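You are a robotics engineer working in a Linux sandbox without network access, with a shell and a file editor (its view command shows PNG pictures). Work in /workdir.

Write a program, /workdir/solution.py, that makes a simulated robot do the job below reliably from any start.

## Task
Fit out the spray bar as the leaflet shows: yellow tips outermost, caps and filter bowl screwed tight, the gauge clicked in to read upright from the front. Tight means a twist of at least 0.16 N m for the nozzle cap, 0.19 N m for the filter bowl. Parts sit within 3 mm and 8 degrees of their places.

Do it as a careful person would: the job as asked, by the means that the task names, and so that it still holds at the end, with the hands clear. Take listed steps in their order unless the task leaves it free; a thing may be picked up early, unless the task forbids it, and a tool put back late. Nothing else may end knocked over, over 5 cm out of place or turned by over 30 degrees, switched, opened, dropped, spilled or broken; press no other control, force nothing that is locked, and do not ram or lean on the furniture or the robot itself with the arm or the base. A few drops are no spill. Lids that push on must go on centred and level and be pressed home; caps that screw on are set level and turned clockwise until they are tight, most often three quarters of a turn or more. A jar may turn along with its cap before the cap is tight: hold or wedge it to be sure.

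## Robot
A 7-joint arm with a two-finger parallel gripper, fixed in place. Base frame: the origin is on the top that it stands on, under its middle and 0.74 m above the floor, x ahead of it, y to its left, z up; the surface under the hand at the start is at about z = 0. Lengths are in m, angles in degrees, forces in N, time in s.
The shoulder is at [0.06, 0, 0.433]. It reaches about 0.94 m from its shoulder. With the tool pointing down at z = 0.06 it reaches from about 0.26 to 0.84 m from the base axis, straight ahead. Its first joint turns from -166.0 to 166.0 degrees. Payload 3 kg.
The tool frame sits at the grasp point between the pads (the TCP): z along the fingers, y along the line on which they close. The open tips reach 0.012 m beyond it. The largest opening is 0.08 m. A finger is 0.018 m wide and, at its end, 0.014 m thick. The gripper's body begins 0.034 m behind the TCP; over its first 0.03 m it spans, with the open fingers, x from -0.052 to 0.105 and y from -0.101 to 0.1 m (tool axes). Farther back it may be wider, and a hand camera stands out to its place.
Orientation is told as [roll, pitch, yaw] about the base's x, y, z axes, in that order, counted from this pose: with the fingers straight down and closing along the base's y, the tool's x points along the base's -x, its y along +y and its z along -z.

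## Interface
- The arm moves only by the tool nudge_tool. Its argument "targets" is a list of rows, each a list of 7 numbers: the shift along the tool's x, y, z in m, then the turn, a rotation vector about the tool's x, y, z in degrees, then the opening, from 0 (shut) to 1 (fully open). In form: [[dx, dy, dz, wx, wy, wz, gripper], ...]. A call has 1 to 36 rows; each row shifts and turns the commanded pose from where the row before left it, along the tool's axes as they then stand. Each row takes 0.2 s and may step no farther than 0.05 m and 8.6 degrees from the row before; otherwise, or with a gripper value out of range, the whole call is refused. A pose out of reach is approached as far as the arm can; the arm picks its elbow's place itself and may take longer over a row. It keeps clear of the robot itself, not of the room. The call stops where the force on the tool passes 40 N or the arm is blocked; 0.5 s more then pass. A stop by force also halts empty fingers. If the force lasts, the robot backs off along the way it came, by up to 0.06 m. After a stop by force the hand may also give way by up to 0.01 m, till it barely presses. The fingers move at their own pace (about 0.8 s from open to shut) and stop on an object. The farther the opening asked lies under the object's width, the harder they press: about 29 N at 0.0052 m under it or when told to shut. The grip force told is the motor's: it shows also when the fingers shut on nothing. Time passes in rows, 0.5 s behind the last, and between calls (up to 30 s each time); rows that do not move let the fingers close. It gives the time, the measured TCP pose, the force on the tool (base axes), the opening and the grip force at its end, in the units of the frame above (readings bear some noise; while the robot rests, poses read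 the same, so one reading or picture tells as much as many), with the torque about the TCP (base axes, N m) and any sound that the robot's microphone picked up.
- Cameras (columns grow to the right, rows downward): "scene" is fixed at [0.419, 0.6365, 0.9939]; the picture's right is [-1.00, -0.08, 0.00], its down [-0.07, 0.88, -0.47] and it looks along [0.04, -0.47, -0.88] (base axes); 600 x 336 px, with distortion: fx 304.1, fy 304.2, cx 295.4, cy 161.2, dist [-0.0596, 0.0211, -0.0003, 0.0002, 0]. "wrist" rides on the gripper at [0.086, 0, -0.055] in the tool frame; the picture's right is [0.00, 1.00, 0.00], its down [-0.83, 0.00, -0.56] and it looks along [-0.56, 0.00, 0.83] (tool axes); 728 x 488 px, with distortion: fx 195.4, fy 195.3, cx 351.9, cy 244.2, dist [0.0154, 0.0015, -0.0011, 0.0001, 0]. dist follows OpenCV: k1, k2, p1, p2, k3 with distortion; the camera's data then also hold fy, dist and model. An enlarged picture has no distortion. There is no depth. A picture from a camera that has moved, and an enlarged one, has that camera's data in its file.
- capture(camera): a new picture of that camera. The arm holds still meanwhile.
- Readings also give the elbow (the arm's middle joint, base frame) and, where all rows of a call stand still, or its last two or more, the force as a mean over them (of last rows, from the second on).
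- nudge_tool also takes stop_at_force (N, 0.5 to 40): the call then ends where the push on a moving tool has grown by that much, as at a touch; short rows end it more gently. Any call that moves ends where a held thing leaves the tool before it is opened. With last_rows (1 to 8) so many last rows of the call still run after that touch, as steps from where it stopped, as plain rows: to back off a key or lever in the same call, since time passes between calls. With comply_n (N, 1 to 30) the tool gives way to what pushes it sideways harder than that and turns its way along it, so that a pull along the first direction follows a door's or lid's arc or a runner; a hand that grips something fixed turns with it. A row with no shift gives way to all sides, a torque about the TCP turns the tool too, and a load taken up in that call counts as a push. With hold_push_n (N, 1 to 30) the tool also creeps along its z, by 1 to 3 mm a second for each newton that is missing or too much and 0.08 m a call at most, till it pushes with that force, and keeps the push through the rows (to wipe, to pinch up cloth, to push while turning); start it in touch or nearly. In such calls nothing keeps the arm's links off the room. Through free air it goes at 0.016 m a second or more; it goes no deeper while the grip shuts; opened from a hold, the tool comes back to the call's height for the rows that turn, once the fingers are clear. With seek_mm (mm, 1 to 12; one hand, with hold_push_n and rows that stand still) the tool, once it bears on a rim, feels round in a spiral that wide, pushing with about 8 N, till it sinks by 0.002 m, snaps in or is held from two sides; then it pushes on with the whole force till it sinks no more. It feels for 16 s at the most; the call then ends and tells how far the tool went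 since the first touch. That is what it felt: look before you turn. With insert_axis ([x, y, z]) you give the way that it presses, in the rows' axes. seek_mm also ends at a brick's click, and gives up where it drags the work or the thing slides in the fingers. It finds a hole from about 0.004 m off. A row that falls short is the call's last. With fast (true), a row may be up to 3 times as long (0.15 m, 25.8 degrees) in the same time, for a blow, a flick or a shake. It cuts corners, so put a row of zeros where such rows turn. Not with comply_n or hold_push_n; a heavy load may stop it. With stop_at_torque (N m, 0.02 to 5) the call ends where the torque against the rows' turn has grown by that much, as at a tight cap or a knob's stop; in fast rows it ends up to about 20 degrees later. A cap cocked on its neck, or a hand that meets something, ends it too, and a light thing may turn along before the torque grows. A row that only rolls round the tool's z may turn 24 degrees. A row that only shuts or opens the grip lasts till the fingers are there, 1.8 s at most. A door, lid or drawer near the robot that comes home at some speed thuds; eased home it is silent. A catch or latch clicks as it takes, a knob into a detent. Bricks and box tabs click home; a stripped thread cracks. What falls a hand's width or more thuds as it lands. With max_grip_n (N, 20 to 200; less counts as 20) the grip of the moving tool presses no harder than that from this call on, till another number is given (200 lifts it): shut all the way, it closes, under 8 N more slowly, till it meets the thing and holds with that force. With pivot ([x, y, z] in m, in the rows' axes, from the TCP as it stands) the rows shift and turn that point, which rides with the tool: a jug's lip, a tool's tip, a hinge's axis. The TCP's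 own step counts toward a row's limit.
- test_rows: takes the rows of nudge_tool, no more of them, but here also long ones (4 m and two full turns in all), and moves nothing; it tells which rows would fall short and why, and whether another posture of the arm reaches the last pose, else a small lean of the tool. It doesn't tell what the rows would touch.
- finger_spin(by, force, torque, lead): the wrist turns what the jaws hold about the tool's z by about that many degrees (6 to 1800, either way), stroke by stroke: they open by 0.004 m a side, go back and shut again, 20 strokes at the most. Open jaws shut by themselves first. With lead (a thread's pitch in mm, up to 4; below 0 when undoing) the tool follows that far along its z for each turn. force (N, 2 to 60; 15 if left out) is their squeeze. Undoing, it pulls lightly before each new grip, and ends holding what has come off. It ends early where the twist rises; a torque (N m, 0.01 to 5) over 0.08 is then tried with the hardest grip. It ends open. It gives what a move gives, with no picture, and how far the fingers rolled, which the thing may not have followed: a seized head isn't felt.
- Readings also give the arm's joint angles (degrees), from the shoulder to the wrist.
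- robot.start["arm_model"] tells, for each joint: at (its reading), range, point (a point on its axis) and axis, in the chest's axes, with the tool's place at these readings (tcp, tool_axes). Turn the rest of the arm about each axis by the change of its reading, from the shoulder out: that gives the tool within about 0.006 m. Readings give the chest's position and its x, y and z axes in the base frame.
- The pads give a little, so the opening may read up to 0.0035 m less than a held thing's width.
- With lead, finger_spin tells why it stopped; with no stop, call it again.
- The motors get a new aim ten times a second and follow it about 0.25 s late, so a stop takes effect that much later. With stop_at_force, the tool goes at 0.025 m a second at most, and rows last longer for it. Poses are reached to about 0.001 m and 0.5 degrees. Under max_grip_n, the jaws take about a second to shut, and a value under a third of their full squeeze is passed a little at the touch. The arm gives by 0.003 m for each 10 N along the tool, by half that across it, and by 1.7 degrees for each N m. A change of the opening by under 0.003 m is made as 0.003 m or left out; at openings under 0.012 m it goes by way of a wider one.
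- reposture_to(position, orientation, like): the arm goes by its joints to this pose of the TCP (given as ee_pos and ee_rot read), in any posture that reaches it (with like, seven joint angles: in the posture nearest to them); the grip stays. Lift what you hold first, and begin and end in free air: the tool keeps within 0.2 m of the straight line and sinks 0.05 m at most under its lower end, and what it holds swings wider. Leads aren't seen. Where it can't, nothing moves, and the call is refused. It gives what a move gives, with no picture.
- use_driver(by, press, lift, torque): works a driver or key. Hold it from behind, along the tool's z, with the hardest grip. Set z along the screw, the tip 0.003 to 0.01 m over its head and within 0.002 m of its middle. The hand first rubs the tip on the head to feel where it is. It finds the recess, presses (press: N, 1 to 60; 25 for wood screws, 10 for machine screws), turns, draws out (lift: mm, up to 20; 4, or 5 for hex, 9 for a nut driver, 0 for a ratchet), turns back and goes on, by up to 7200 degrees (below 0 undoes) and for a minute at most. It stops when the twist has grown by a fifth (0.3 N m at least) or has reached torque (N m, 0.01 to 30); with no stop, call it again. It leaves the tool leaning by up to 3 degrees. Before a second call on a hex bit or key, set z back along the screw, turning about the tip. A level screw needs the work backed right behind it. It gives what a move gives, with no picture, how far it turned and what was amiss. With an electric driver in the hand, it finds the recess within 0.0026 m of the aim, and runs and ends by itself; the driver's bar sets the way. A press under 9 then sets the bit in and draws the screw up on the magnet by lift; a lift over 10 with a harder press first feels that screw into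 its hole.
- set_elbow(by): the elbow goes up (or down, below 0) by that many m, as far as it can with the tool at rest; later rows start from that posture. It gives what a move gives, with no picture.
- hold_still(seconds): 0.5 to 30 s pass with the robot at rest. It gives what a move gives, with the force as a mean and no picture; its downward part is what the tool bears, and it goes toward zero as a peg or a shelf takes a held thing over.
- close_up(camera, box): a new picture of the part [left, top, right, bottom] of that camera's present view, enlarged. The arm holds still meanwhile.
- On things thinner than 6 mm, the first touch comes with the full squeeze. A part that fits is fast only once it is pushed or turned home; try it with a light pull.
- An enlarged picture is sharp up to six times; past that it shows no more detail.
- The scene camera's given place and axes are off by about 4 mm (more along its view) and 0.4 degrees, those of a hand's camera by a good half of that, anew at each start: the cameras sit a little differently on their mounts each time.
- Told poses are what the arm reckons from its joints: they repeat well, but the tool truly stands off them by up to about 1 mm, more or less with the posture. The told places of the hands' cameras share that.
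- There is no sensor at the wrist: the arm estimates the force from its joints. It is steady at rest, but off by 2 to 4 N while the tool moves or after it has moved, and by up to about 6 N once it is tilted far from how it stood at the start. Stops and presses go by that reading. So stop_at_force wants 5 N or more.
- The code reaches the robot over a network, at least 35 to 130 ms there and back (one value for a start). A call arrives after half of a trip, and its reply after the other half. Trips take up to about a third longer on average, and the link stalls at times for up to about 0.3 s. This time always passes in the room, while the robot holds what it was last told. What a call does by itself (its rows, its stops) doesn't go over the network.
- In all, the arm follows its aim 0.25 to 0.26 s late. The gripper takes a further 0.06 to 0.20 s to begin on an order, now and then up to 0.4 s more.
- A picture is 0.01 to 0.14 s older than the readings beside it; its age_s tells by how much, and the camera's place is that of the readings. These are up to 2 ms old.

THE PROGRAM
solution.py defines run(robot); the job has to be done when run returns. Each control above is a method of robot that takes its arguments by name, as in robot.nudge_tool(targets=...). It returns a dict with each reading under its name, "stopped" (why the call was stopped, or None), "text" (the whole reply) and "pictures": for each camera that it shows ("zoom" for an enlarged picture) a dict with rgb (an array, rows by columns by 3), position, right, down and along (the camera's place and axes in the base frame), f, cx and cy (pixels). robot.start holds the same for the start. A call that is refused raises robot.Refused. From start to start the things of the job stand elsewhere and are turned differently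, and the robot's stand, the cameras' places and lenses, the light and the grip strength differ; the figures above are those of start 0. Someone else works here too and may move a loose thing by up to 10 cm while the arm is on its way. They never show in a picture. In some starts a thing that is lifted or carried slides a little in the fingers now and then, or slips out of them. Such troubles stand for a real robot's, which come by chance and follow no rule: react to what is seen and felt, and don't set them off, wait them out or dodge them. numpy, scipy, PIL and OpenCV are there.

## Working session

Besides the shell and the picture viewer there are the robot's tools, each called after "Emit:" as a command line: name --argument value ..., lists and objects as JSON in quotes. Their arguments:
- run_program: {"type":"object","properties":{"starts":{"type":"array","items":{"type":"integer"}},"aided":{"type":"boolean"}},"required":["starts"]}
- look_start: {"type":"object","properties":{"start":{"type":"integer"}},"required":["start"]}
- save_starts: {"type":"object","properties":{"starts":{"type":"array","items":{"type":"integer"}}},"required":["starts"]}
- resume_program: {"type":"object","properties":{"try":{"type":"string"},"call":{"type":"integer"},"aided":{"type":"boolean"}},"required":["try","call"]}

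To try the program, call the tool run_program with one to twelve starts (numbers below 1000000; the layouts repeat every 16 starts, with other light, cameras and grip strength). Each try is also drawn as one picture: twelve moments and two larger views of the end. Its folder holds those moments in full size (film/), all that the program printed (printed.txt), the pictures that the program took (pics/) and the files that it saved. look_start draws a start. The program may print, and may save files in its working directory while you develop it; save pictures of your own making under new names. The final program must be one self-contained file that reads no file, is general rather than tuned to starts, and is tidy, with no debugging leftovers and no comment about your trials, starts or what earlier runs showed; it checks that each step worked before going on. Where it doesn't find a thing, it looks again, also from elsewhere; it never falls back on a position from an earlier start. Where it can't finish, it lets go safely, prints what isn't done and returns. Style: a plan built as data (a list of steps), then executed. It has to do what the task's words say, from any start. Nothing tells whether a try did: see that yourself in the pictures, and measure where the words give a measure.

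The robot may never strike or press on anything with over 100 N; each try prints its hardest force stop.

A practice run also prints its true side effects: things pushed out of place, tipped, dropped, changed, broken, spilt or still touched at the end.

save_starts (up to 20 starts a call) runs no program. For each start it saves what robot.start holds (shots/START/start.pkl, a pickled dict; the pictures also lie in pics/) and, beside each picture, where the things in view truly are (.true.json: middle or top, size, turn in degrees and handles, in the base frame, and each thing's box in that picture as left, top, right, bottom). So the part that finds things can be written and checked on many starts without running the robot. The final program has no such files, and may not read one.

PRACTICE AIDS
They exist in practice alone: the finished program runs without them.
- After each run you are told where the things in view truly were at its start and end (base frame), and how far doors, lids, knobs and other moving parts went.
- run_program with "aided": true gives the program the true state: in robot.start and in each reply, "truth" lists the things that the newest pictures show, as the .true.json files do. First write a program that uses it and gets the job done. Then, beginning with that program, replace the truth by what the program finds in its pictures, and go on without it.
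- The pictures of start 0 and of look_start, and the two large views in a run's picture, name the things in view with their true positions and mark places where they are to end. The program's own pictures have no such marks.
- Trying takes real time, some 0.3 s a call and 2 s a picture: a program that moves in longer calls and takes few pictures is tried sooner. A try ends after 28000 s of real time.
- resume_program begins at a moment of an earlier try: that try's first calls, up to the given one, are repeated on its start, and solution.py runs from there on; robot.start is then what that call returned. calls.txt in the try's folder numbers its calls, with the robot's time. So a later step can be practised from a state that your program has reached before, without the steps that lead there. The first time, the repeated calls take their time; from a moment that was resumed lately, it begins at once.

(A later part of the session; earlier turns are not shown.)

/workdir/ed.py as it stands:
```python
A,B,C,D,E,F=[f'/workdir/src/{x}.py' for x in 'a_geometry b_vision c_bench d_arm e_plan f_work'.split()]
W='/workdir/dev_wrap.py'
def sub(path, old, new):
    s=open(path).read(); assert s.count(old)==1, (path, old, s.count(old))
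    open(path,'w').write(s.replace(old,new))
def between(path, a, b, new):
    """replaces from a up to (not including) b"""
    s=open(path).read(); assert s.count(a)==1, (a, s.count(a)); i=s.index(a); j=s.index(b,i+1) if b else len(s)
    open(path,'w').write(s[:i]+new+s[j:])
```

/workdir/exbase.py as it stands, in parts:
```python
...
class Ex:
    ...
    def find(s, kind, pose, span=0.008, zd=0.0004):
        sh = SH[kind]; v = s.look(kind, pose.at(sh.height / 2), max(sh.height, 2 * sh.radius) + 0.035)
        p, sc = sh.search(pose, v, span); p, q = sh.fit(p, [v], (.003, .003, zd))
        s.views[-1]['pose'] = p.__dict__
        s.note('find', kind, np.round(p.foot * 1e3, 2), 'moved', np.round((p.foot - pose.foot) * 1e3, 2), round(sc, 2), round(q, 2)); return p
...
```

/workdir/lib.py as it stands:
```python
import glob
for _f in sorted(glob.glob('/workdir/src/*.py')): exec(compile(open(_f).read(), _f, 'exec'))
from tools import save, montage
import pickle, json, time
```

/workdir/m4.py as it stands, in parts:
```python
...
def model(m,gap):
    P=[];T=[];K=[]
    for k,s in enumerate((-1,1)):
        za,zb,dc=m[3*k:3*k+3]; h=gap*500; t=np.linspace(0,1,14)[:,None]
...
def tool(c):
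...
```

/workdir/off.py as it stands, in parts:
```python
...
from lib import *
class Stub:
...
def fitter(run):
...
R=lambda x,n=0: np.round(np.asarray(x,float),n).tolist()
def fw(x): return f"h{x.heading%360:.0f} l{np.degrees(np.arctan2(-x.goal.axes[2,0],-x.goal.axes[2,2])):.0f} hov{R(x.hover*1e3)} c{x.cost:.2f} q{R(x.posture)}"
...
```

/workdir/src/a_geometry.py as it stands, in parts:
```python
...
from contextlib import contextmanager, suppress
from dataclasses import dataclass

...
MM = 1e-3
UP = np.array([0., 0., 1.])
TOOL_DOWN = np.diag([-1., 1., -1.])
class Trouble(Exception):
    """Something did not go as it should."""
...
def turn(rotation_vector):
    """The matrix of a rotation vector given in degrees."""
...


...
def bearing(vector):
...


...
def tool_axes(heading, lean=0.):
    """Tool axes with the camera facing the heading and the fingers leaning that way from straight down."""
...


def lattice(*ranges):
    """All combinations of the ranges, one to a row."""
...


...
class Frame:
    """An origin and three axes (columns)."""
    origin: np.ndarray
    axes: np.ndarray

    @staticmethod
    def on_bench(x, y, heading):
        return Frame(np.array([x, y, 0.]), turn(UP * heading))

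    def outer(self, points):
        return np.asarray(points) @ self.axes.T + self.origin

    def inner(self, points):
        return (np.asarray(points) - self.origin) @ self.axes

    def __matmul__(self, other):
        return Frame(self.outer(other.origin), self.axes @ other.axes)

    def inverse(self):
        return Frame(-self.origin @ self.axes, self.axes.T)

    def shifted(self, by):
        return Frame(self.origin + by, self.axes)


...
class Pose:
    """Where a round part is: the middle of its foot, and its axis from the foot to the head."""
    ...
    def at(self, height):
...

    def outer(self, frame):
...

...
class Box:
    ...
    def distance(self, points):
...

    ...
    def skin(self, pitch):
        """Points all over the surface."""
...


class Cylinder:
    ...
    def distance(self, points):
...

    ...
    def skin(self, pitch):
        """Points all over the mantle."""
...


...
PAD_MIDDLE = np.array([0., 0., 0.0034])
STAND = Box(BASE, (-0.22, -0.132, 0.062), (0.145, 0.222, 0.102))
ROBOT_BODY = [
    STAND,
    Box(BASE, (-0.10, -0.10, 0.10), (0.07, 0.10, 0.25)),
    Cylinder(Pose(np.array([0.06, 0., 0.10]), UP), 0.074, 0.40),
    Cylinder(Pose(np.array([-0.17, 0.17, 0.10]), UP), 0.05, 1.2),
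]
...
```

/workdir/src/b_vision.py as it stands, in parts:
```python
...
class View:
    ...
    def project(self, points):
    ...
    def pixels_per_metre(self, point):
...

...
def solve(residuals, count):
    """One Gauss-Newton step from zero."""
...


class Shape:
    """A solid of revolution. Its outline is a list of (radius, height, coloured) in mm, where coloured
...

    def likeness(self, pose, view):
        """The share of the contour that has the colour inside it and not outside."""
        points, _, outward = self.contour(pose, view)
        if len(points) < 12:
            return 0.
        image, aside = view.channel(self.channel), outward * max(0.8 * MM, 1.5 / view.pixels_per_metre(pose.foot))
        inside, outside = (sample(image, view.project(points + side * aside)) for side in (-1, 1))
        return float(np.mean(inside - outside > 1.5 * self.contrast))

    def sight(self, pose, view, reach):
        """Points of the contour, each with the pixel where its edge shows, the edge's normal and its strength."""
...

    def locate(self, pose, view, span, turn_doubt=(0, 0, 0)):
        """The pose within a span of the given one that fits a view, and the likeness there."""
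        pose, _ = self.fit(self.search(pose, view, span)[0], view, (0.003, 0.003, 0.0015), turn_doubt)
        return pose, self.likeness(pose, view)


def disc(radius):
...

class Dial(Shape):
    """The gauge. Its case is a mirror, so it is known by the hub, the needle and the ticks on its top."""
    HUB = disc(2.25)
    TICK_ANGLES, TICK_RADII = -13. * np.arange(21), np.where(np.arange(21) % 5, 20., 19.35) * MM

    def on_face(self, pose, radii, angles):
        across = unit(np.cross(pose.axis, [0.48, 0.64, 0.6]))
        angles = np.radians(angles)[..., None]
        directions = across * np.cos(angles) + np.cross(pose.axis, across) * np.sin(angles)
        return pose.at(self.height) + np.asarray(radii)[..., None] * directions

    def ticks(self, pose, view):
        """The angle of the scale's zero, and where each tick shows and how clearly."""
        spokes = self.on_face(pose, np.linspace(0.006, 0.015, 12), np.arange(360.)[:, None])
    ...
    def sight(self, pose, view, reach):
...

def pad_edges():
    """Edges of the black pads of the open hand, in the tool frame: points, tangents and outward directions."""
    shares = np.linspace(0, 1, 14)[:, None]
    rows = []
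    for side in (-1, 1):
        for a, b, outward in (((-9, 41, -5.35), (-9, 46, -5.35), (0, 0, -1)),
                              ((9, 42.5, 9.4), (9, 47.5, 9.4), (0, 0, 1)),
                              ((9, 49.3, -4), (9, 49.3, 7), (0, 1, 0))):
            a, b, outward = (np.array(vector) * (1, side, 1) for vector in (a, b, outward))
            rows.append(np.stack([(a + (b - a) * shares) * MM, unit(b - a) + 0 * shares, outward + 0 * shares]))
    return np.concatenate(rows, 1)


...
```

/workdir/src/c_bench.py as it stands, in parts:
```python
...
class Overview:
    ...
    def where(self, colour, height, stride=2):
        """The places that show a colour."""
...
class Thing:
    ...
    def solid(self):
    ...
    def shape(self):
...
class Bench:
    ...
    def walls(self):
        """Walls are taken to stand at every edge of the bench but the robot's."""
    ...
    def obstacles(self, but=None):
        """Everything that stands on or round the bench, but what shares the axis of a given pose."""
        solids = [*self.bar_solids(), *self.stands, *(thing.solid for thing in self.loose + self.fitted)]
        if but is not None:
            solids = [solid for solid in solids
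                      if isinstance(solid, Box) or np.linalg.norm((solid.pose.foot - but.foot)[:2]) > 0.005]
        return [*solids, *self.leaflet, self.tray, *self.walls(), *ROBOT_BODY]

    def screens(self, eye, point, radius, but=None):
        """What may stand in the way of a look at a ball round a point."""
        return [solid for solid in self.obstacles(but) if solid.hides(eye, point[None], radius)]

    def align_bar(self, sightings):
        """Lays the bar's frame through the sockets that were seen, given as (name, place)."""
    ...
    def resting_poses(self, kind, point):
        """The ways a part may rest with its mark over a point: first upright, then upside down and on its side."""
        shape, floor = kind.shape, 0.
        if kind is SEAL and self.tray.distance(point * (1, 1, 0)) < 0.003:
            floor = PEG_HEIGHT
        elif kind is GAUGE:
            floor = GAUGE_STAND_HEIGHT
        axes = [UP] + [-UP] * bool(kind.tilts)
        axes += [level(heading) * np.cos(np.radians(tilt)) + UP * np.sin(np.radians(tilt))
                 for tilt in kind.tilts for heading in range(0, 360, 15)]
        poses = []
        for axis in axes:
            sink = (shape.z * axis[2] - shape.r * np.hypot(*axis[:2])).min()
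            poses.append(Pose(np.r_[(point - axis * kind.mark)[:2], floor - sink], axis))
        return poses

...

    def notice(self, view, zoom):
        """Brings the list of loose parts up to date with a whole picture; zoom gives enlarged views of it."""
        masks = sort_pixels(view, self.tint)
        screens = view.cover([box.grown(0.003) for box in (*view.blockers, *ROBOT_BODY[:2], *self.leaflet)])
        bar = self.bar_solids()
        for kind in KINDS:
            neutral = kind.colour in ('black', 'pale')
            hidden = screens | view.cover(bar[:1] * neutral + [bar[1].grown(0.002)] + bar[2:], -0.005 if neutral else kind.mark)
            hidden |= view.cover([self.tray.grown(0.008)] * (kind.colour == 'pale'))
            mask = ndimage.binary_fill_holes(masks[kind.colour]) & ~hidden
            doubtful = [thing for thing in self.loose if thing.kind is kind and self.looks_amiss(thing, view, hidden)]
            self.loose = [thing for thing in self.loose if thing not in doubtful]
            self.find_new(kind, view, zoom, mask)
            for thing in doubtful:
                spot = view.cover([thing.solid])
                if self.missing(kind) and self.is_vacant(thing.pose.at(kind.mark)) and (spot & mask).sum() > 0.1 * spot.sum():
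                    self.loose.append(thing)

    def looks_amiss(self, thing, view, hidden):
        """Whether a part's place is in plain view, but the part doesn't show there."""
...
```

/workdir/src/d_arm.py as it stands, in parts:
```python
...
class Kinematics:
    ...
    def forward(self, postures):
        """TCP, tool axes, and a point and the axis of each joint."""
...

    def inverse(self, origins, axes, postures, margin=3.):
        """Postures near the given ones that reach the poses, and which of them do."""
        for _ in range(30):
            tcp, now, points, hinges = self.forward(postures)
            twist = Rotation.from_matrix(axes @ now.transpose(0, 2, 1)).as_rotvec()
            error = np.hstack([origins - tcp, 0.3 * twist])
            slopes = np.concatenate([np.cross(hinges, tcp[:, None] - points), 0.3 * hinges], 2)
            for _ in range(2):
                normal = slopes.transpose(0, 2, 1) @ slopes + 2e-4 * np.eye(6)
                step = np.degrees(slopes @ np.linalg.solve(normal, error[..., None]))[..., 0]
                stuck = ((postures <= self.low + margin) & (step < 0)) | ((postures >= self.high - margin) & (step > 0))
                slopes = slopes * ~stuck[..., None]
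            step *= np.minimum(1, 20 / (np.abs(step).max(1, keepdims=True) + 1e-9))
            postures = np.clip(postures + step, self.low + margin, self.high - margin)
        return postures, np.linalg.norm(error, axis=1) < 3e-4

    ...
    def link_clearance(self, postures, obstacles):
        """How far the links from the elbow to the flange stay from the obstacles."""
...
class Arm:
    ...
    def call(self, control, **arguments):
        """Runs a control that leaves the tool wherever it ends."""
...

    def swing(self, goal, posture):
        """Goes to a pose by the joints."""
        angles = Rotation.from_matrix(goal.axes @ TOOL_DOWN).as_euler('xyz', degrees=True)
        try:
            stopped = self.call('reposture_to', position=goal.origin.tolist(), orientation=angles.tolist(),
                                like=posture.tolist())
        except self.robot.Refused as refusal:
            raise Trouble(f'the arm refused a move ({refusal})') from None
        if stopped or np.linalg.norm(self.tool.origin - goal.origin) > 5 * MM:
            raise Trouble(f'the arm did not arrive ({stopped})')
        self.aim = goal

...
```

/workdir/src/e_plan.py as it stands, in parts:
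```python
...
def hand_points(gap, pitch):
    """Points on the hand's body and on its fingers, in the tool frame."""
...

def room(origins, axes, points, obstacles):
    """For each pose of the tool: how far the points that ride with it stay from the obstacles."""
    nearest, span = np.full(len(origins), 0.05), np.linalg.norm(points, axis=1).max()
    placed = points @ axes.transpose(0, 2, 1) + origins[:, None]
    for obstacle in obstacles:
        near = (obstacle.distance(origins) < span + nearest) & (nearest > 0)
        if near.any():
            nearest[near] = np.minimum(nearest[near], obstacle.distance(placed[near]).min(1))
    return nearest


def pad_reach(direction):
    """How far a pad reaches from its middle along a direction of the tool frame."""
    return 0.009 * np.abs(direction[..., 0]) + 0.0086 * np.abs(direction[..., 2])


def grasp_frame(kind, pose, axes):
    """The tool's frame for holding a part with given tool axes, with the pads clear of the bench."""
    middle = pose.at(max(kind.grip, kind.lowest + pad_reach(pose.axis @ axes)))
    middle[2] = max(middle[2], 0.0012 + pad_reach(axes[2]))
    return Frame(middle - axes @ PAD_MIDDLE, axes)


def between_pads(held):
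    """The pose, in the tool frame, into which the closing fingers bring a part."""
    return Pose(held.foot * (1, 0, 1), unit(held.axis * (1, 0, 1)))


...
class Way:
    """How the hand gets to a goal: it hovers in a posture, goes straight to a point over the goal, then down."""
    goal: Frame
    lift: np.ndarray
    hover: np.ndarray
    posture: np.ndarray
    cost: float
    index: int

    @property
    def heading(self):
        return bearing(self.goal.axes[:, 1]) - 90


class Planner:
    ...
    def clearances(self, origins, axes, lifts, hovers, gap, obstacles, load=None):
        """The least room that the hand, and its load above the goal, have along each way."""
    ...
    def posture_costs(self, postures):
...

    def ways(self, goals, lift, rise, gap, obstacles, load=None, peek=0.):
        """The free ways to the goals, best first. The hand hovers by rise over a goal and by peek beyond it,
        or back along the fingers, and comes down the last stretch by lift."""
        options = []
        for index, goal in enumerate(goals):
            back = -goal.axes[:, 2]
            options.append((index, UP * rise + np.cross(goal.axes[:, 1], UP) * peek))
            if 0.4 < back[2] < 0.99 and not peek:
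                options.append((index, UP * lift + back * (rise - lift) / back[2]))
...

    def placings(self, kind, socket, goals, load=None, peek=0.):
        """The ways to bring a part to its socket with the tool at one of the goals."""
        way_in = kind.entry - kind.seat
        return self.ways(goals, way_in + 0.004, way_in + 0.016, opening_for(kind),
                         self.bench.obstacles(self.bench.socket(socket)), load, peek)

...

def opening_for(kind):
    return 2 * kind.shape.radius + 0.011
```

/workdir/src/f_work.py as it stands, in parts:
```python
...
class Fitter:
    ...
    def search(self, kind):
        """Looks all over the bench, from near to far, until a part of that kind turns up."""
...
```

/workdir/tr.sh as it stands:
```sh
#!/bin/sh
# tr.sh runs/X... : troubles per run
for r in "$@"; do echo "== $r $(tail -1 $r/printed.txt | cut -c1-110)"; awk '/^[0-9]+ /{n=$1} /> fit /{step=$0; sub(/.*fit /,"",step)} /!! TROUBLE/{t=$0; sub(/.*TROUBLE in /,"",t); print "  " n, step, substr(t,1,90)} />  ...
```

```bash
cd /workdir && for r in 2 4; do echo == $r; tail -5 runs/023_start$r/printed.txt | cut -c1-250; grep -n -E "force|blocked" runs/023_start$r/log.txt | grep -v "mean force" | grep -v -E "stop_at_force|finger_spin" | cut -c1-330 | head -5; done; ./tr.sh runs/023_start*| head -70
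```

```text
== 2
Stopped because the hand has no way to the yellow tip. Not done: yellow tip on port 4, cap on port 2, cap on port 3, cap on port 4, filter element on neck, filter bowl on neck, gauge on coupler
== 4
Stopped because the arm refused a move (it found no way there; nothing moved). Not done: strainer on port 3, strainer on port 4, seal on port 2, seal on port 3, seal on port 4, blue tip on port 2, blue tip on port 3, yellow tip on port 4, cap on port
== runs/023_start0 
  576 (cap port 4) take the arm has no free route
  601 (cap port 4) set_down
  700 (filter bowl neck) set_down
     x2
  802 (gauge coupler) take the gauge is no longer where it was
     x3
  875 REFUSED reposture_to {'position': [0.241, -0.047, 0.114], 'orientation': [0.0, 20.0, 0.0], 'like': [-84.614, 21.703, 50.713, 171.0, -66.541, 30.186, 3
  875 (gauge coupler) take the arm refused a move (it found no way there; nothing moved)
  881 (gauge coupler) take the arm has no free route
  900 (gauge coupler) take the gauge is no longer where it was
     x2
== runs/023_start1 Stopped because the hand has no way to the strainer. Not done: strainer on port 4, seal on port 2, seal on por
  228 (yellow tip port 1) take the yellow tip is no longer where it was
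  369 (strainer port 4) choose the hand has no way to the strainer
     x16
== runs/023_start2 Stopped because the hand has no way to the yellow tip. Not done: yellow tip on port 4, cap on port 2, cap on p
  484 (yellow tip port 4) choose the hand has no way to the yellow tip
     x16
== runs/023_start3 Stopped because the yellow tip does not go into place. Not done: yellow tip on port 1, cap on port 1, strainer
  206 (yellow tip port 1) put the yellow tip does not go into place
     x16
  387 (yellow tip port 1) set_down
== runs/023_start4 Stopped because the arm refused a move (it found no way there; nothing moved). Not done: strainer on port 3, s
  282 (strainer port 3) take the strainer is no longer where it was
  306 REFUSED reposture_to {'position': [0.3, 0.035, 0.153], 'orientation': [0.0, -9.248, -90.0], 'like': [-1.235, 18.212, 32.028, 158.271, 120.883, -20.574
  306 (strainer port 3) put the arm refused a move (it found no way there; nothing moved)
  307 REFUSED reposture_to {'position': [0.3, 0.035, 0.153], 'orientation': [0.0, -9.248, -90.0], 'like': [-1.235, 18.212, 32.028, 158.271, 120.883, -20.574
  307 (strainer port 3) put the arm refused a move (it found no way there; nothing moved)
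  308 REFUSED reposture_to {'position': [0.3, 0.035, 0.153], 'orientation': [0.0, -9.248, -90.0], 'like': [-1.235, 18.212, 32.028, 158.271, 120.883, -20.574
  308 (strainer port 3) put the arm refused a move (it found no way there; nothing moved)
  309 REFUSED reposture_to {'position': [0.3, 0.035, 0.153], 'orientation': [0.0, -9.248, -90.0], 'like': [-1.235, 18.212, 32.028, 158.271, 120.883, -20.574
  309 (strainer port 3) put the arm refused a move (it found no way there; nothing moved)
  310 REFUSED reposture_to {'position': [0.3, 0.035, 0.153], 'orientation': [0.0, -9.248, -90.0], 'like': [-1.235, 18.212, 32.028, 158.271, 120.883, -20.574
  310 (strainer port 3) put the arm refused a move (it found no way there; nothing moved)
  311 REFUSED reposture_to {'position': [0.3, 0.035, 0.153], 'orientation': [0.0, -9.248, -90.0], 'like': [-1.235, 18.212, 32.028, 158.271, 120.883, -20.574
  311 (strainer port 3) put the arm refused a move (it found no way there; nothing moved)
  312 REFUSED reposture_to {'position': [0.3, 0.035, 0.153], 'orientation': [0.0, -9.248, -90.0], 'like': [-1.235, 18.212, 32.028, 158.271, 120.883, -20.574
  312 (strainer port 3) put the arm refused a move (it found no way there; nothing moved)
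  313 REFUSED reposture_to {'position': [0.3, 0.035, 0.153], 'orientation': [0.0, -9.248, -90.0], 'like': [-1.235, 18.212, 32.028, 158.271, 120.883, -20.574
  313 (strainer port 3) put the arm refused a move (it found no way there; nothing moved)
  314 REFUSED reposture_to {'position': [0.3, 0.035, 0.153], 'orientation': [0.0, -9.248, -90.0], 'like': [-1.235, 18.212, 32.028, 158.271, 120.883, -20.574
  314 (strainer port 3) put the arm refused a move (it found no way there; nothing moved)
  315 REFUSED reposture_to {'position': [0.3, 0.035, 0.153], 'orientation': [0.0, -9.248, -90.0], 'like': [-1.235, 18.212, 32.028, 158.271, 120.883, -20.574
  315 (strainer port 3) put the arm refused a move (it found no way there; nothing moved)
  316 REFUSED reposture_to {'position': [0.3, 0.035, 0.153], 'orientation': [0.0, -9.248, -90.0], 'like': [-1.235, 18.212, 32.028, 158.271, 120.883, -20.574
  316 (strainer port 3) put the arm refused a move (it found no way there; nothing moved)
  317 REFUSED reposture_to {'position': [0.3, 0.035, 0.153], 'orientation': [0.0, -9.248, -90.0], 'like': [-1.235, 18.212, 32.028, 158.271, 120.883, -20.574
  317 (strainer port 3) put the arm refused a move (it found no way there; nothing moved)
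  318 REFUSED reposture_to {'position': [0.3, 0.035, 0.153], 'orientation': [0.0, -9.248, -90.0], 'like': [-1.235, 18.212, 32.028, 158.271, 120.883, -20.574
  318 (strainer port 3) put the arm refused a move (it found no way there; nothing moved)
  319 REFUSED reposture_to {'position': [0.3, 0.035, 0.153], 'orientation': [0.0, -9.248, -90.0], 'like': [-1.235, 18.212, 32.028, 158.271, 120.883, -20.574
  319 (strainer port 3) put the arm refused a move (it found no way there; nothing moved)
  320 REFUSED reposture_to {'position': [0.3, 0.035, 0.153], 'orientation': [0.0, -9.248, -90.0], 'like': [-1.235, 18.212, 32.028, 158.271, 120.883, -20.574
  320 (strainer port 3) put the arm refused a move (it found no way there; nothing moved)
  321 (strainer port 3) set_down
== runs/023_start5 Stopped because the yellow tip is no longer where it was. Not done: yellow tip on port 4, cap on port 2, cap o
  418 (blue tip port 2) take the blue tip is no longer where it was
  502 (yellow tip port 4) take the yellow tip is no longer where it was
     x16
```

```bash
cd /workdir && python - <<'E'
import re
for r in range(6):
    L=[]
    for l in open(f'runs/023_start{r}/log.txt'):
        m=re.search(r' F \[([^\]]*)\]',l)
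        if m:
            F=sum(float(x)**2 for x in m.group(1).split(','))**.5
            s=re.findall(r'([0-9.]+) N',l)
            if F>22 or (s and max(map(float,s))>22): L.append(l[:20]+' '+l[l.find('->'):][:330].strip())
    print(r,len(L)); [print('  ',x) for x in L[:3]]
E
grep -n "Hardest\|hardest" -r runs/023_start2/*.txt | head
```

```text
0 0
1 0
2 173
   261 nudge_tool {'tar -> 378.0 [0.3, 0.2984, 0.0863] [0.1, 0.0, 50.2] F [-0.1, 0.8, 0.8] T [-0.1, -0.19, 0.13] gap 0.0197 36.9 stopped in row 11: the force on the tool passed its limit at 40 N (the readings are from after the stop); the commanded pose is now the measured one ['stopped in row 11: the force on the tool passed its limit at 40 N (the rea
   262 nudge_tool {'tar -> 379.0 [0.3002, 0.2986, 0.0862] [0.1, 0.0, 50.2] F [-0.6, 0.1, 0.1] T [-0.05, -0.1, 0.15] gap 0.0317 0.0   {'mean force': [-0.49, 0.2, 0.3], 'stops so far': '1, the hardest at 40 N'}
   263 nudge_tool {'tar -> 380.3 [0.3, 0.2987, 0.1147] [0.1, 0.0, 50.2] F [0.9, -0.9, -0.7] T [-0.05, -0.08, -0.11] gap 0.0317 0.0   {'stops so far': '1, the hardest at 40 N'}
3 0
4 48
   262 nudge_tool {'tar -> 494.9 [0.3, 0.0982, 0.0865] [-0.1, 0.3, 29.8] F [0.8, 0.6, 2.7] T [-0.05, 0.02, 0.04] gap 0.0198 29.9 stopped in row 11: the force on the tool passed its limit at 40 N (the readings are from after the stop); the commanded pose is now the measured one ['stopped in row 11: the force on the tool passed its limit at 40 N (the rea
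   263 nudge_tool {'tar -> 496.0 [0.3, 0.0982, 0.0864] [-0.1, 0.3, 29.8] F [0.4, 0.2, 1.2] T [-0.06, 0.0, 0.03] gap 0.0317 0.0   {'mean force': [0.53, 0.27, 1.31], 'stops so far': '1, the hardest at 40 N'}
   264 nudge_tool {'tar -> 497.4 [0.3001, 0.0982, 0.1146] [-0.1, 0.3, 29.8] F [-0.4, 0.9, 0.0] T [-0.03, -0.15, 0.01] gap 0.0317 0.0   {'stops so far': '1, the hardest at 40 N'}
5 0
runs/023_start2/log.txt:290:261 nudge_tool {'targets': '11 rows sum [-0.0, 0.0, 31.1, 0.0, 0.0, 0.0] g 0.0', 'stop_at_force': 7.0} -> 378.0 [0.3, 0.2984, 0.0863] [0.1, 0.0, 50.2] F [-0.1, 0.8, 0.8] T [-0.1, -0.19, 0.13] gap 0.0197 36.9 stopped in row 11: the force on the tool passed its limit at 40 N (the readings are from after the stop); the commanded pose is now the measured one ['stopped in row 11: the force on the tool passed its limit at 40 N (the readings are from after the stop); the commanded pose is now the measured one'] {'stops so far': '1, the hardest at 40 N', 'stopped in row 11': 'the force on the tool passed its limit at 40 N (the readings are from after the stop); the commanded pose is now the measured one'} 
runs/023_start2/log.txt:292:262 nudge_tool {'targets': '1 rows sum [0.0, 0.0, 0.0, 0.0, 0.0, 0.0] g 32.0'} -> 379.0 [0.3002, 0.2986, 0.0862] [0.1, 0.0, 50.2] F [-0.6, 0.1, 0.1] T [-0.05, -0.1, 0.15] gap 0.0317 0.0   {'mean force': [-0.49, 0.2, 0.3], 'stops so far': '1, the hardest at 40 N'} 
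runs/023_start2/log.txt:293:263 nudge_tool {'targets': '4 rows sum [0.0, 0.0, -28.5, 0.0, 0.0, 0.0] g 32.0'} -> 380.3 [0.3, 0.2987, 0.1147] [0.1, 0.0, 50.2] F [0.9, -0.9, -0.7] T [-0.05, -0.08, -0.11] gap 0.0317 0.0   {'stops so far': '1, the hardest at 40 N'} 
runs/023_start2/log.txt:294:264 nudge_tool {'targets': '1 rows sum [-5.0, 0.0, -12.0, 0.0, 0.0, 0.0] g 32.0'} -> 381.1 [0.3036, 0.3023, 0.127] [0.1, 0.1, 50.2] F [-1.2, -0.8, -1.6] T [-0.08, -0.28, 0.03] gap 0.0317 0.1   {'stops so far': '1, the hardest at 40 N'} 
runs/023_start2/log.txt:301:267 nudge_tool {'targets': '1 rows sum [0.0, 0.0, 0.0, 0.0, 0.0, 0.0] g 32.0'} -> 391.7 [0.3037, 0.3024, 0.127] [0.1, 0.0, 50.2] F [-1.2, -0.8, -1.6] T [-0.1, -0.28, 0.03] gap 0.0317 0.1   {'mean force': [-1.29, -0.72, -1.64], 'stops so far': '1, the hardest at 40 N'} 
runs/023_start2/log.txt:302:268 reposture_to {'position': [0.32, 0.322, 0.154], 'orientation': [0.033, -0.476, 50.154], 'like': [50.398, 14.752, 0.528, 152.68, -0.528, 12.088, 1.259]} -> 392.9 [0.3196, 0.3222, 0.1548] [0.0, -0.4, 50.2] F [-0.2, -0.7, -0.7] T [-0.12, -0.04, 0.03] gap 0.0317 0.0   {'stops so far': '1, the hardest at 40 N'} [50.3, 14.6, 0.6, 152.7, -0.7, 12.2, 1.5]
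runs/023_start2/log.txt:303:269 reposture_to {'position': [0.391, 0.468, 0.11], 'orientation': [0.0, 10.0, 40.0], 'like': [51.843, 39.305, 2.415, 111.783, 1.356, 38.653, 12.701]} -> 394.9 [0.3912, 0.4686, 0.1107] [-0.1, 10.1, 39.9] F [0.4, 0.9, 1.3] T [-0.14, -0.18, 0.18] gap 0.0317 0.1   {'stops so far': '1, the hardest at 40 N'} [53.0, 39.3, 1.3, 111.7, 2.5, 38.9, 12.1]
runs/023_start2/log.txt:308:274 nudge_tool {'targets': '1 rows sum [0.0, -0.2, -0.0, 0.0, 0.0, 0.0] g 32.0'} -> 398.2 [0.3913, 0.4687, 0.1105] [0.0, 10.0, 39.9] F [0.4, 1.0, 1.4] T [-0.08, -0.12, 0.21] gap 0.0317 0.0   {'stops so far': '1, the hardest at 40 N'} 
runs/023_start2/log.txt:309:275 nudge_tool {'targets': '7 rows sum [-12.0, 0.0, 68.2, 0.0, 0.0, 0.0] g 32.0', 'stop_at_force': 10} -> 401.5 [0.3912, 0.4686, 0.0415] [0.0, 10.0, 39.9] F [0.7, -1.1, -0.6] T [0.07, 0.05, 0.3] gap 0.0317 0.3   {'stops so far': '1, the hardest at 40 N'} 
runs/023_start2/log.txt:310:276 nudge_tool {'targets': '2 rows sum [-0.7, 0.0, 3.9, 0.0, 0.0, 0.0] g 32.0', 'stop_at_force': 10} -> 402.4 [0.391, 0.4687, 0.0377] [0.0, 10.0, 39.9] F [1.0, 0.1, -0.3] T [-0.1, 0.06, 0.13] gap 0.0317 0.0   {'stops so far': '1, the hardest at 40 N'} 
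```

```bash
cd /workdir && python - <<'E'
from ed import *
# ---- vision: the dial
between(B,"class Dial(Shape):","    def on_face",'''class Dial(Shape):
    """The gauge. Its case is a mirror, so it is known by its white face with the hub, the needle and the ticks."""
    FACE, HUB = Shape('light', [(0, 0, 0), (23.5, 0, 1)], 0.1), disc(2.25)
    TICK_ANGLES, TICK_RADII = -13. * np.arange(21), np.where(np.arange(21) % 5, 20., 19.35) * MM

''')
between(B,"    def likeness(self, pose, view):\n        points, pixels, _, strength","def pad_edges",'''    def legibility(self, pose, view):
        """The share of the ticks that show where they should."""
        points, pixels, _, strength = self.sight(pose, view, 0)
        near = np.linalg.norm(view.project(points) - pixels, axis=1) < 0.8 * MM * view.pixels_per_metre(pose.foot)
        return float(np.mean(near & (strength > self.contrast))) if len(points) > 24 else 0.

    def likeness(self, pose, view):
        return max(self.legibility(pose, view), self.FACE.likeness(Pose(pose.at(self.height), pose.axis), view))

    def search(self, pose, view, span, plane=np.eye(3)[:2]):
        face, score = self.FACE.search(Pose(pose.at(self.height), pose.axis), view, span, plane)
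        hub, _ = self.HUB.search(face, view, 0.004, plane)
        by_face, by_hub = (Pose(top.at(-self.height), pose.axis) for top in (face, hub))
        legibility = self.legibility(by_hub, view)
        return by_hub if legibility > 0.3 else by_face, (score + legibility) / 2

    def fit(self, pose, view, *doubts):
        fitted, quality = super().fit(pose, view, *doubts)
        return fitted if quality > 0.4 else pose, quality


''')
sub(B,"""    def locate(self, pose, view, span, turn_doubt=(0, 0, 0)):""","""    def locate(self, pose, view, span, turn_doubt=(0, 0, 0), height_doubt=0.0015):""")
sub(B,"(0.003, 0.003, 0.0015), turn_doubt)","(0.003, 0.003, height_doubt), turn_doubt)")
# ---- bench
sub(C,"""        if but is not None:
            solids = [solid for solid in solids
                      if isinstance(solid, Box) or np.linalg.norm((solid.pose.foot - but.foot)[:2]) > 0.005]
        return [*solids, *self.leaflet, self.tray, *self.walls(), *ROBOT_BODY]
""","""        if but is not None:
            solids = [solid for solid in solids
                      if isinstance(solid, Box) or np.linalg.norm((solid.pose.foot - but.foot)[:2]) > 0.005]
        if but is None or not self.in_tray(but.foot):
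            solids.append(Box(self.tray.frame, (-0.08, -0.04, 0), (0.08, 0.04, 0.018)))
        return [*solids, *self.leaflet, self.tray, *self.walls(), *ROBOT_BODY]

    def in_tray(self, point):
        return self.tray.distance(point * (1, 1, 0)) < 0.003
""")
sub(C,"if kind is SEAL and self.tray.distance(point * (1, 1, 0)) < 0.003:","if kind is SEAL and self.in_tray(point):")
sub(C,"""    def notice(self, view, zoom):
        \"\"\"Brings the list of loose parts up to date with a whole picture; zoom gives enlarged views of it.\"\"\"""","""    def notice(self, view, zoom, but=None):
        \"\"\"Brings the list of loose parts up to date with a whole picture; zoom gives enlarged views of it.\"\"\"""")
sub(C,"""            doubtful = [thing for thing in self.loose if thing.kind is kind and self.looks_amiss(thing, view, hidden)]
""","""            doubtful = [thing for thing in self.loose
                        if thing.kind is kind and thing is not but and self.looks_amiss(thing, view, hidden)]
""")
# ---- arm
between(D,"    def swing(","    @staticmethod",'''    def swing(self, goal, posture, splits=4):
        """Goes to a pose by the joints; in halves, if the whole is refused."""
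        angles = Rotation.from_matrix(goal.axes @ TOOL_DOWN).as_euler('xyz', degrees=True)
        try:
            stopped = self.call('reposture_to', position=goal.origin.tolist(), orientation=angles.tolist(),
                                like=posture.tolist())
        except self.robot.Refused as refusal:
            if not splits:
                raise Trouble(f'the arm refused a move ({refusal})') from None
            halfway = (self.posture + posture) / 2
            self.swing(self.model.frames(halfway[None])[0], halfway, splits - 1)
            return self.swing(goal, posture, splits - 1)
        if stopped or np.linalg.norm(self.tool.origin - goal.origin) > 5 * MM:
            raise Trouble(f'the arm did not arrive ({stopped})')
        self.aim = goal

''')
sub(D,"    def inverse(self, origins","""    def frames(self, postures):
        return list(map(Frame, *self.forward(postures)[:2]))

    def inverse(self, origins""")
# ---- planner
between(E,"def grasp_frame","def between_pads",'''def grasp_frame(kind, pose, axes, askew=False):
    """The tool's frame for holding a part with given tool axes, with the pads clear of the bench."""
    middle = pose.at(max(kind.grip, kind.lowest + pad_reach(pose.axis @ axes)))
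    middle[2] = max(middle[2], 0.0012 + pad_reach(axes[2]))
    return Frame(middle - axes @ (PAD_MIDDLE + UP * 0.005 * askew), axes)


def opening_for(kind, askew=False):
    return 2 * kind.shape.radius + 0.011 + 0.006 * askew


''')
between(E,"\n\ndef opening_for(kind):",None,"")
sub(E,"""    index: int

""","""    index: int
    askew: bool = False

""")
between(E,"    def ways(self","    def placings",'''    def solve(self, origins, axes, postures, obstacles):
        """Postures near the given ones for poses of the tool, and their costs: infinite where they won't do."""
        postures, reached = self.model.inverse(origins, axes, postures)
        links = self.model.link_clearance(postures, [self.bench.top] + obstacles)
        costs = self.posture_costs(postures) + np.maximum(1 - links / 0.03, 0)
        return postures, np.where(reached & (links > 0.003) & (postures[:, 3] > 28), costs, np.inf)

    def ways(self, goals, lift, rise, gap, obstacles, load=None, peek=0.):
        """The free ways to the goals, best first. The hand hovers by rise over a goal and by peek beyond it,
        or back along the fingers, and comes down the last stretch by lift."""
        origins, axes = np.array([goal.origin for goal in goals]), np.array([goal.axes for goal in goals])
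        indices = np.flatnonzero(room(origins, axes, hand_points(gap, 0.06)[0], [self.bench.top] + obstacles) > 0)
        if not len(indices):
            return []
        seeds = self.model.seeds(origins[indices], axes[indices])
        indices = np.repeat(indices, seeds.shape[1])
        postures, costs = self.solve(origins[indices], axes[indices], seeds.reshape(-1, 7), obstacles)
        options = []
        for index in np.unique(indices[np.isfinite(costs)]):
            _, across, along = axes[index].T
            if abs(across[2]) < 0.1:
                options.append((index, UP * rise + np.cross(across, UP) * peek))
            if 0.4 < -along[2] < 0.99 and not peek:
                options.append((index, UP * lift + along * (rise - lift) / along[2]))
        if not options:
            return []
        chosen, hovers = map(np.array, zip(*options))
        spare = self.clearances(origins[chosen], axes[chosen], UP * lift + 0 * hovers, hovers, gap, obstacles, load)
        option, row = np.nonzero((chosen[:, None] == indices) & (spare[:, None] > 0.0015) & np.isfinite(costs))
        if not len(row):
            return []
        indices, hovers, spare = chosen[option], hovers[option], spare[option]
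        postures, hover_costs = self.solve(origins[indices] + hovers, axes[indices], postures[row], obstacles)
        aside = np.abs((bearing(axes[indices, :, 1]) - bearing(origins[indices] - self.model.shoulder) + 90) % 360 - 180)
        costs = np.maximum(costs[row], hover_costs) + 3 * np.maximum(1 - spare / 0.012, 0) ** 2 + aside / 500 + np.hypot(*hovers[:, :2].T)
        found = {}
        for k in np.argsort(costs)[:np.isfinite(costs).sum()]:
            found.setdefault(indices[k], Way(goals[indices[k]], UP * lift, hovers[k], postures[k], costs[k], indices[k]))
        return list(found.values())

    def approaches(self, thing, goals, gap, obstacles):
        """The ways to the goals, from where the fingers hover well over a loose part."""
        rise = max(0.084, thing.solid.skin(1)[:, 2].max() + 0.035) - np.median([goal.origin[2] for goal in goals])
        lift = 0.024 if thing.kind is GAUGE else 0.01 if thing.kind is SEAL else 0.004
        return self.ways(goals, lift, max(rise, 0.072 - min(thing.pose.foot[2], 0.015)), gap, obstacles)

    def grasps(self, thing):
        """The ways to take hold of a loose part with the pads square to it."""
        kind, pose = thing.kind, thing.pose
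        if pose.is_lying:
            turns = lattice(bearing(pose.axis) + np.array([0, 180]), np.arange(-60, 41, 4))
        else:
            turns = lattice(HEADINGS, np.arange(-60, 41, 10))
        goals = [grasp_frame(kind, pose, tool_axes(*angles)) for angles in turns]
        body, _ = hand_points(0, 0.014)
        goals = [goal for goal in goals if thing.solid.distance(goal.outer(body)).min() > 0.003]
        return self.approaches(thing, goals, opening_for(kind), self.bench.obstacles(pose))

    def pinches(self, thing):
        """The ways to get a part out of a tight corner: by the fingertips, with the hand askew to it."""
        kind, pose = thing.kind, thing.pose
        turns = lattice(np.arange(0, 360, 6), np.arange(-65, 41, 5), np.arange(-32, 33, 8))
        obstacles = [self.bench.top, *self.bench.obstacles(pose), thing.solid]
        for _ in range(2):
            axes = turn(turns[:, :1] * UP) @ turn(turns[:, 1:2] * (0, -1, 0)) @ TOOL_DOWN @ turn(turns[:, 2:] * (1, 0, 0))
            skews = np.abs(axes[:, :, 1] @ pose.axis)
            turns, axes, skews = (array[skews < 0.6] for array in (turns, axes, skews))
            ways = self.approaches(thing, [grasp_frame(kind, pose, each, True) for each in axes], opening_for(kind, True), obstacles)
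            if not ways:
                return []
            for way in ways:
                way.askew, way.cost = True, way.cost + 2 * skews[way.index]
            turns = turns[min(ways, key=lambda way: way.cost).index] + lattice(*[np.arange(-4, 5, 2)] * 3)
        return ways

''')
E
cat > t22.py <<'E'
from off import *
def show(f,t):
    t0=time.time(); W=f.planner.grasps(t); print('grasps',len(W),round(time.time()-t0,1)); [print('  ',fw(w)) for w in W[:2]]
    if W and W[0].cost<3: return
    t0=time.time(); W=sorted(f.planner.pinches(t),key=lambda w:w.cost); print('pinches',len(W),round(time.time()-t0,1))
    for w in W[:3]: print('  ',fw(w),'roll',R(np.degrees(np.arcsin(w.goal.axes[2,1]))),'spare',R(1e3*f.planner.clearances(*(np.array([v]) for v in (w.goal.origin,w.goal.axes,w.lift,w.hover)),opening_for(t.kind,True),f.bench.obstacles()),1))
if __name__=='__main__':
    f=fitter('runs/023_start1'); t=Thing(STRAINER,Pose(np.array([.747,-.488,0]),UP)); f.bench.loose.append(t); show(f,t)
    f=fitter('runs/023_start2'); t=near(f,.155,.063); t.pose.foot[:]=(.155,.063,0)
    f.bench.loose=[x for x in f.bench.loose if x is t or x.kind not in (STRAINER,SEAL,BLUE_TIP,YELLOW_TIP)]; show(f,t); show(f,near(f,.3,.1))
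E
python t22.py; python t19.py
```

```text
grasps 0 0.3
pinches 67 8.1
   h177 l-15 hov[-20.0, 49.0, 72.0] c4.96 q[-10.0, 68.0, -29.0, 79.0, -10.0, 11.0, -189.0] roll 35.0 spare [2.8]
   h176 l-14 hov[-18.0, 46.0, 72.0] c5.09 q[-12.0, 68.0, -27.0, 77.0, -9.0, 14.0, -189.0] roll 33.0 spare [3.2]
   h181 l-12 hov[-19.0, 48.0, 72.0] c5.10 q[-11.0, 68.0, -28.0, 78.0, -11.0, 12.0, -191.0] roll 35.0 spare [2.8]
grasps 0 0.1
pinches 0 0.8
grasps 174 1.6
   h320 l-30 hov[0.0, 0.0, 72.0] c0.26 q[-40.0, 26.0, 31.0, 157.0, 4.0, 26.0, 27.0]
   h320 l-40 hov[0.0, 0.0, 72.0] c0.27 q[-20.0, 26.0, 13.0, 150.0, 23.0, 41.0, 11.0]
021_start2 104 find_ ppm4.8 start46 shown0.4 | 34.5 0.10 | 34.4 0.07 | 38.4 0.14
021_start2 110 find_ ppm4.9 start45 shown0.4 | 34.4 0.10 | 34.4 0.10 | 38.1 0.08
023_start0 858 look_ ppm7.8 start3 shown1.0 |  2.7 1.00 |  2.7 1.00 | 16.7 0.05
023_start0 918 find_ ppm3.9 start15 shown1.0 |  2.0 1.00 |  2.0 1.00 | 26.0 0.10
023_start1 181 find_ ppm3.8 start19 shown1.0 |  1.1 1.00 |  1.1 1.00 | 13.3 0.12
023_start3 178 find_ ppm4.0 start17 shown0.3 |  1.8 1.00 |  1.8 1.00 | 33.4 0.10
{'a': np.int64(60), 'b': np.int64(60), 'c': np.int64(56)}
```

```bash
cd /workdir && cat > t23.py <<'E'
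from off import *
def why(f,t,turns,n=8,gap=None,setback=.005):
    b=f.bench; kind,pose=t.kind,t.pose; gap=gap or opening_for(kind,True)
    A=turn(turns[:, :1] * UP) @ turn(turns[:, 1:2] * (0, -1, 0)) @ TOOL_DOWN @ turn(turns[:, 2:] * (1, 0, 0))
    O=np.array([grasp_frame(kind,pose,a).origin for a in A])-setback*A[:,:,2]
    obs=[o for o in [b.top]+b.obstacles() if o.distance(pose.foot)<.3]
    nm=lambda o: 'stand' if o is STAND else 'top' if o is b.top else 'leaflet' if o in b.leaflet else f'cyl{R(o.pose.foot*1e3)}' if isinstance(o,Cylinder) else f'box{R(o.high*1e3)}'
    pts=np.vstack(hand_points(gap,.014)); out=[]
    lift=UP*.004; hov=lift+A[:,:,2]*(.068/A[:,2,2])[:,None]
    D=np.array([[o.distance(pts@A.transpose(0,2,1)+(O+s)[:,None]).min(1) for o in obs] for s in [0*hov]+[lift+(hov-lift)*k/4 for k in range(5)]])
    for r in np.argsort(-D.min((0,1)))[:n]:
        d=D[:,:,r]; print(turns[r],[(nm(obs[j]),int(d[:,j].argmin()),R(d[:,j].min()*1e3,1)) for j in np.argsort(d.min(0))[:4]])
if __name__=='__main__':
    f=fitter('runs/023_start2'); t=near(f,.155,.063); t.pose.foot[:]=(.155,.063,0)
    f.bench.loose=[x for x in f.bench.loose if x is t or x.kind not in (STRAINER,SEAL,BLUE_TIP,YELLOW_TIP)]
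    print([(x.kind.name,R(x.pose.foot*1e3)) for x in f.bench.loose])
    why(f,t,lattice(np.arange(325,370,3),np.arange(-65,-35,3),np.arange(-28,-7,4)))
E
python t23.py
```

```text
[('filter element', [396.0, 304.0, -1.0]), ('yellow tip', [155.0, 63.0, 0.0]), ('cap', [345.0, -86.0, -0.0]), ('cap', [338.0, 21.0, 0.0]), ('cap', [461.0, -2.0, -0.0]), ('gauge', [190.0, 126.0, 7.0]), ('filter bowl', [209.0, 543.0, 25.0]), ('cap', [210.0, -103.0, 1.0])]
[352 -53 -16] [('top', 0, 2.7), ('cyl[190.0, 126.0, 7.0]', 0, 2.9), ('stand', 1, 3.4), ('cyl[60.0, 0.0, 100.0]', 0, 5.6)]
[355 -53 -20] [('top', 0, 1.3), ('cyl[60.0, 0.0, 100.0]', 1, 3.2), ('cyl[190.0, 126.0, 7.0]', 0, 3.6), ('stand', 1, 5.2)]
[352 -53 -20] [('top', 0, 1.3), ('cyl[60.0, 0.0, 100.0]', 0, 2.3), ('stand', 1, 2.7), ('cyl[155.0, 63.0, 0.0]', 0, 6.3)]
[352 -50 -16] [('cyl[60.0, 0.0, 100.0]', 0, 1.1), ('cyl[190.0, 126.0, 7.0]', 0, 1.3), ('stand', 1, 1.3), ('top', 0, 2.6)]
[349 -53 -12] [('cyl[190.0, 126.0, 7.0]', 0, 1.0), ('stand', 0, 4.1), ('top', 0, 4.2), ('cyl[300.0, 101.0, 0.0]', 0, 4.8)]
[349 -50 -12] [('cyl[190.0, 126.0, 7.0]', 0, 0.8), ('stand', 0, 1.8), ('top', 0, 4.1), ('cyl[60.0, 0.0, 100.0]', 0, 4.3)]
[355 -56 -16] [('cyl[190.0, 126.0, 7.0]', 0, 0.6), ('top', 0, 0.6), ('cyl[300.0, 101.0, 0.0]', 0, 1.6), ('cyl[155.0, 63.0, 0.0]', 0, 6.9)]
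[352 -56 -16] [('cyl[300.0, 101.0, 0.0]', 0, 0.3), ('top', 0, 0.6), ('cyl[190.0, 126.0, 7.0]', 0, 2.0), ('stand', 1, 5.6)]
```

```bash
cd /workdir && python - <<'E'
from ed import *
between(E,"def room(","def pad_reach",'''def room(origins, axes, points, obstacles, floor=0.):
    """For each pose of the tool: how far the points that ride with it stay from the obstacles, if over the floor."""
    nearest, span = np.full(len(origins), 0.05), np.linalg.norm(points, axis=1).max()
    placed = points @ axes.transpose(0, 2, 1) + origins[:, None]
    for obstacle in obstacles:
        near = (obstacle.distance(origins) < span + nearest) & (nearest > floor)
        if near.any():
            nearest[near] = np.minimum(nearest[near], obstacle.distance(placed[near]).min(1))
    return nearest


''')
between(E,"    def ways(self","        options = []",'''    def postures(self, origins, axes, obstacles, floor=0.):
        """The postures for those poses of the tool that leave room for the hand: the pose's index, posture and cost."""
        indices = np.flatnonzero(room(origins, axes, hand_points(0, 0.06)[0], [self.bench.top] + obstacles, floor) > floor)
        if not len(indices):
            return indices, np.zeros((0, 7)), np.zeros(0)
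        seeds = self.model.seeds(origins[indices], axes[indices])
        indices = np.repeat(indices, seeds.shape[1])
        postures, costs = self.solve(origins[indices], axes[indices], seeds.reshape(-1, 7), obstacles)
        return tuple(array[np.isfinite(costs)] for array in (indices, postures, costs))

    def ways(self, goals, lift, rise, gap, obstacles, load=None, peek=0.):
        """The free ways to the goals, best first. The hand hovers by rise over a goal and by peek beyond it,
        or back along the fingers, and comes down the last stretch by lift."""
        origins, axes = np.array([goal.origin for goal in goals]), np.array([goal.axes for goal in goals])
        indices, postures, costs = self.postures(origins, axes, obstacles)
''')
sub(E,"np.unique(indices[np.isfinite(costs)])","np.unique(indices)")
sub(E," & (spare[:, None] > 0.0015) & np.isfinite(costs))"," & (spare[:, None] > 0.0015))")
between(E,"    def pinches(","    def placings",'''    def pinches(self, thing):
        """The ways to get a part out of a tight corner: by the fingertips, with the hand askew to it.
        Heading, lean and roll are refined round those that leave the most room."""
        kind, pose, gap = thing.kind, thing.pose, opening_for(thing.kind, True)
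        points, obstacles = np.vstack(hand_points(gap, 0.014)), [self.bench.top, *self.bench.obstacles(pose), thing.solid]
        turns = lattice(np.arange(0, 360, 8), np.arange(-66, 41, 6), np.arange(-32, 33, 8))
        for pitch in (4, 2, 1, 0):
            axes = turn(turns[:, :1] * UP) @ turn(turns[:, 1:2] * (0, -1, 0)) @ TOOL_DOWN @ turn(turns[:, 2:] * (1, 0, 0))
            goals = [grasp_frame(kind, pose, each, True) for each in axes]
            origins, skews = np.array([goal.origin for goal in goals]), np.abs(axes[:, :, 1] @ pose.axis)
            rows = np.unique(self.postures(origins, axes, obstacles, -0.015)[0])
            rows = rows[skews[rows] < 0.6]
            if not len(rows):
                return []
            spare = np.minimum(room(origins[rows], axes[rows], points, obstacles, -0.015), 0.008)
            rows = rows[np.argsort(0.004 * skews[rows] - spare)]
            turns = np.unique((turns[rows[:25], None] + lattice(*[(-pitch, 0, pitch)] * 3)).reshape(-1, 3), axis=0)
        ways = self.approaches(thing, [goals[row] for row in rows], gap, obstacles)
        return [replace(way, askew=True) for way in ways]

''')
sub(A,"import dataclass","import dataclass, replace")
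E
python t22.py
```

```text
grasps 0 0.4
pinches 308 11.7
   h177 l-13 hov[-16.0, 41.0, 72.0] c4.52 q[-16.0, 67.0, -23.0, 74.0, -9.0, 17.0, -193.0] roll 30.0 spare [3.5]
   h178 l-13 hov[-17.0, 40.0, 72.0] c4.55 q[-16.0, 67.0, -22.0, 75.0, -10.0, 16.0, -194.0] roll 30.0 spare [2.9]
   h176 l-13 hov[-15.0, 41.0, 72.0] c4.61 q[-16.0, 68.0, -23.0, 74.0, -9.0, 18.0, -192.0] roll 30.0 spare [3.9]
grasps 0 0.1
pinches 91 6.1
   h339 l-54 hov[85.0, -45.0, 72.0] c2.11 q[-40.0, 32.0, 24.0, 154.0, 0.0, 50.0, 3.0] roll 10.0 spare [2.9]
   h339 l-54 hov[84.0, -44.0, 72.0] c2.20 q[-39.0, 31.0, 24.0, 154.0, 1.0, 50.0, 4.0] roll 9.0 spare [2.5]
   h339 l-55 hov[89.0, -47.0, 72.0] c2.22 q[-38.0, 32.0, 23.0, 153.0, 1.0, 52.0, 2.0] roll 10.0 spare [2.7]
grasps 174 1.7
   h320 l-30 hov[0.0, 0.0, 72.0] c0.26 q[-40.0, 26.0, 31.0, 157.0, 4.0, 26.0, 27.0]
   h320 l-40 hov[0.0, 0.0, 72.0] c0.27 q[-20.0, 26.0, 13.0, 150.0, 23.0, 41.0, 11.0]
```

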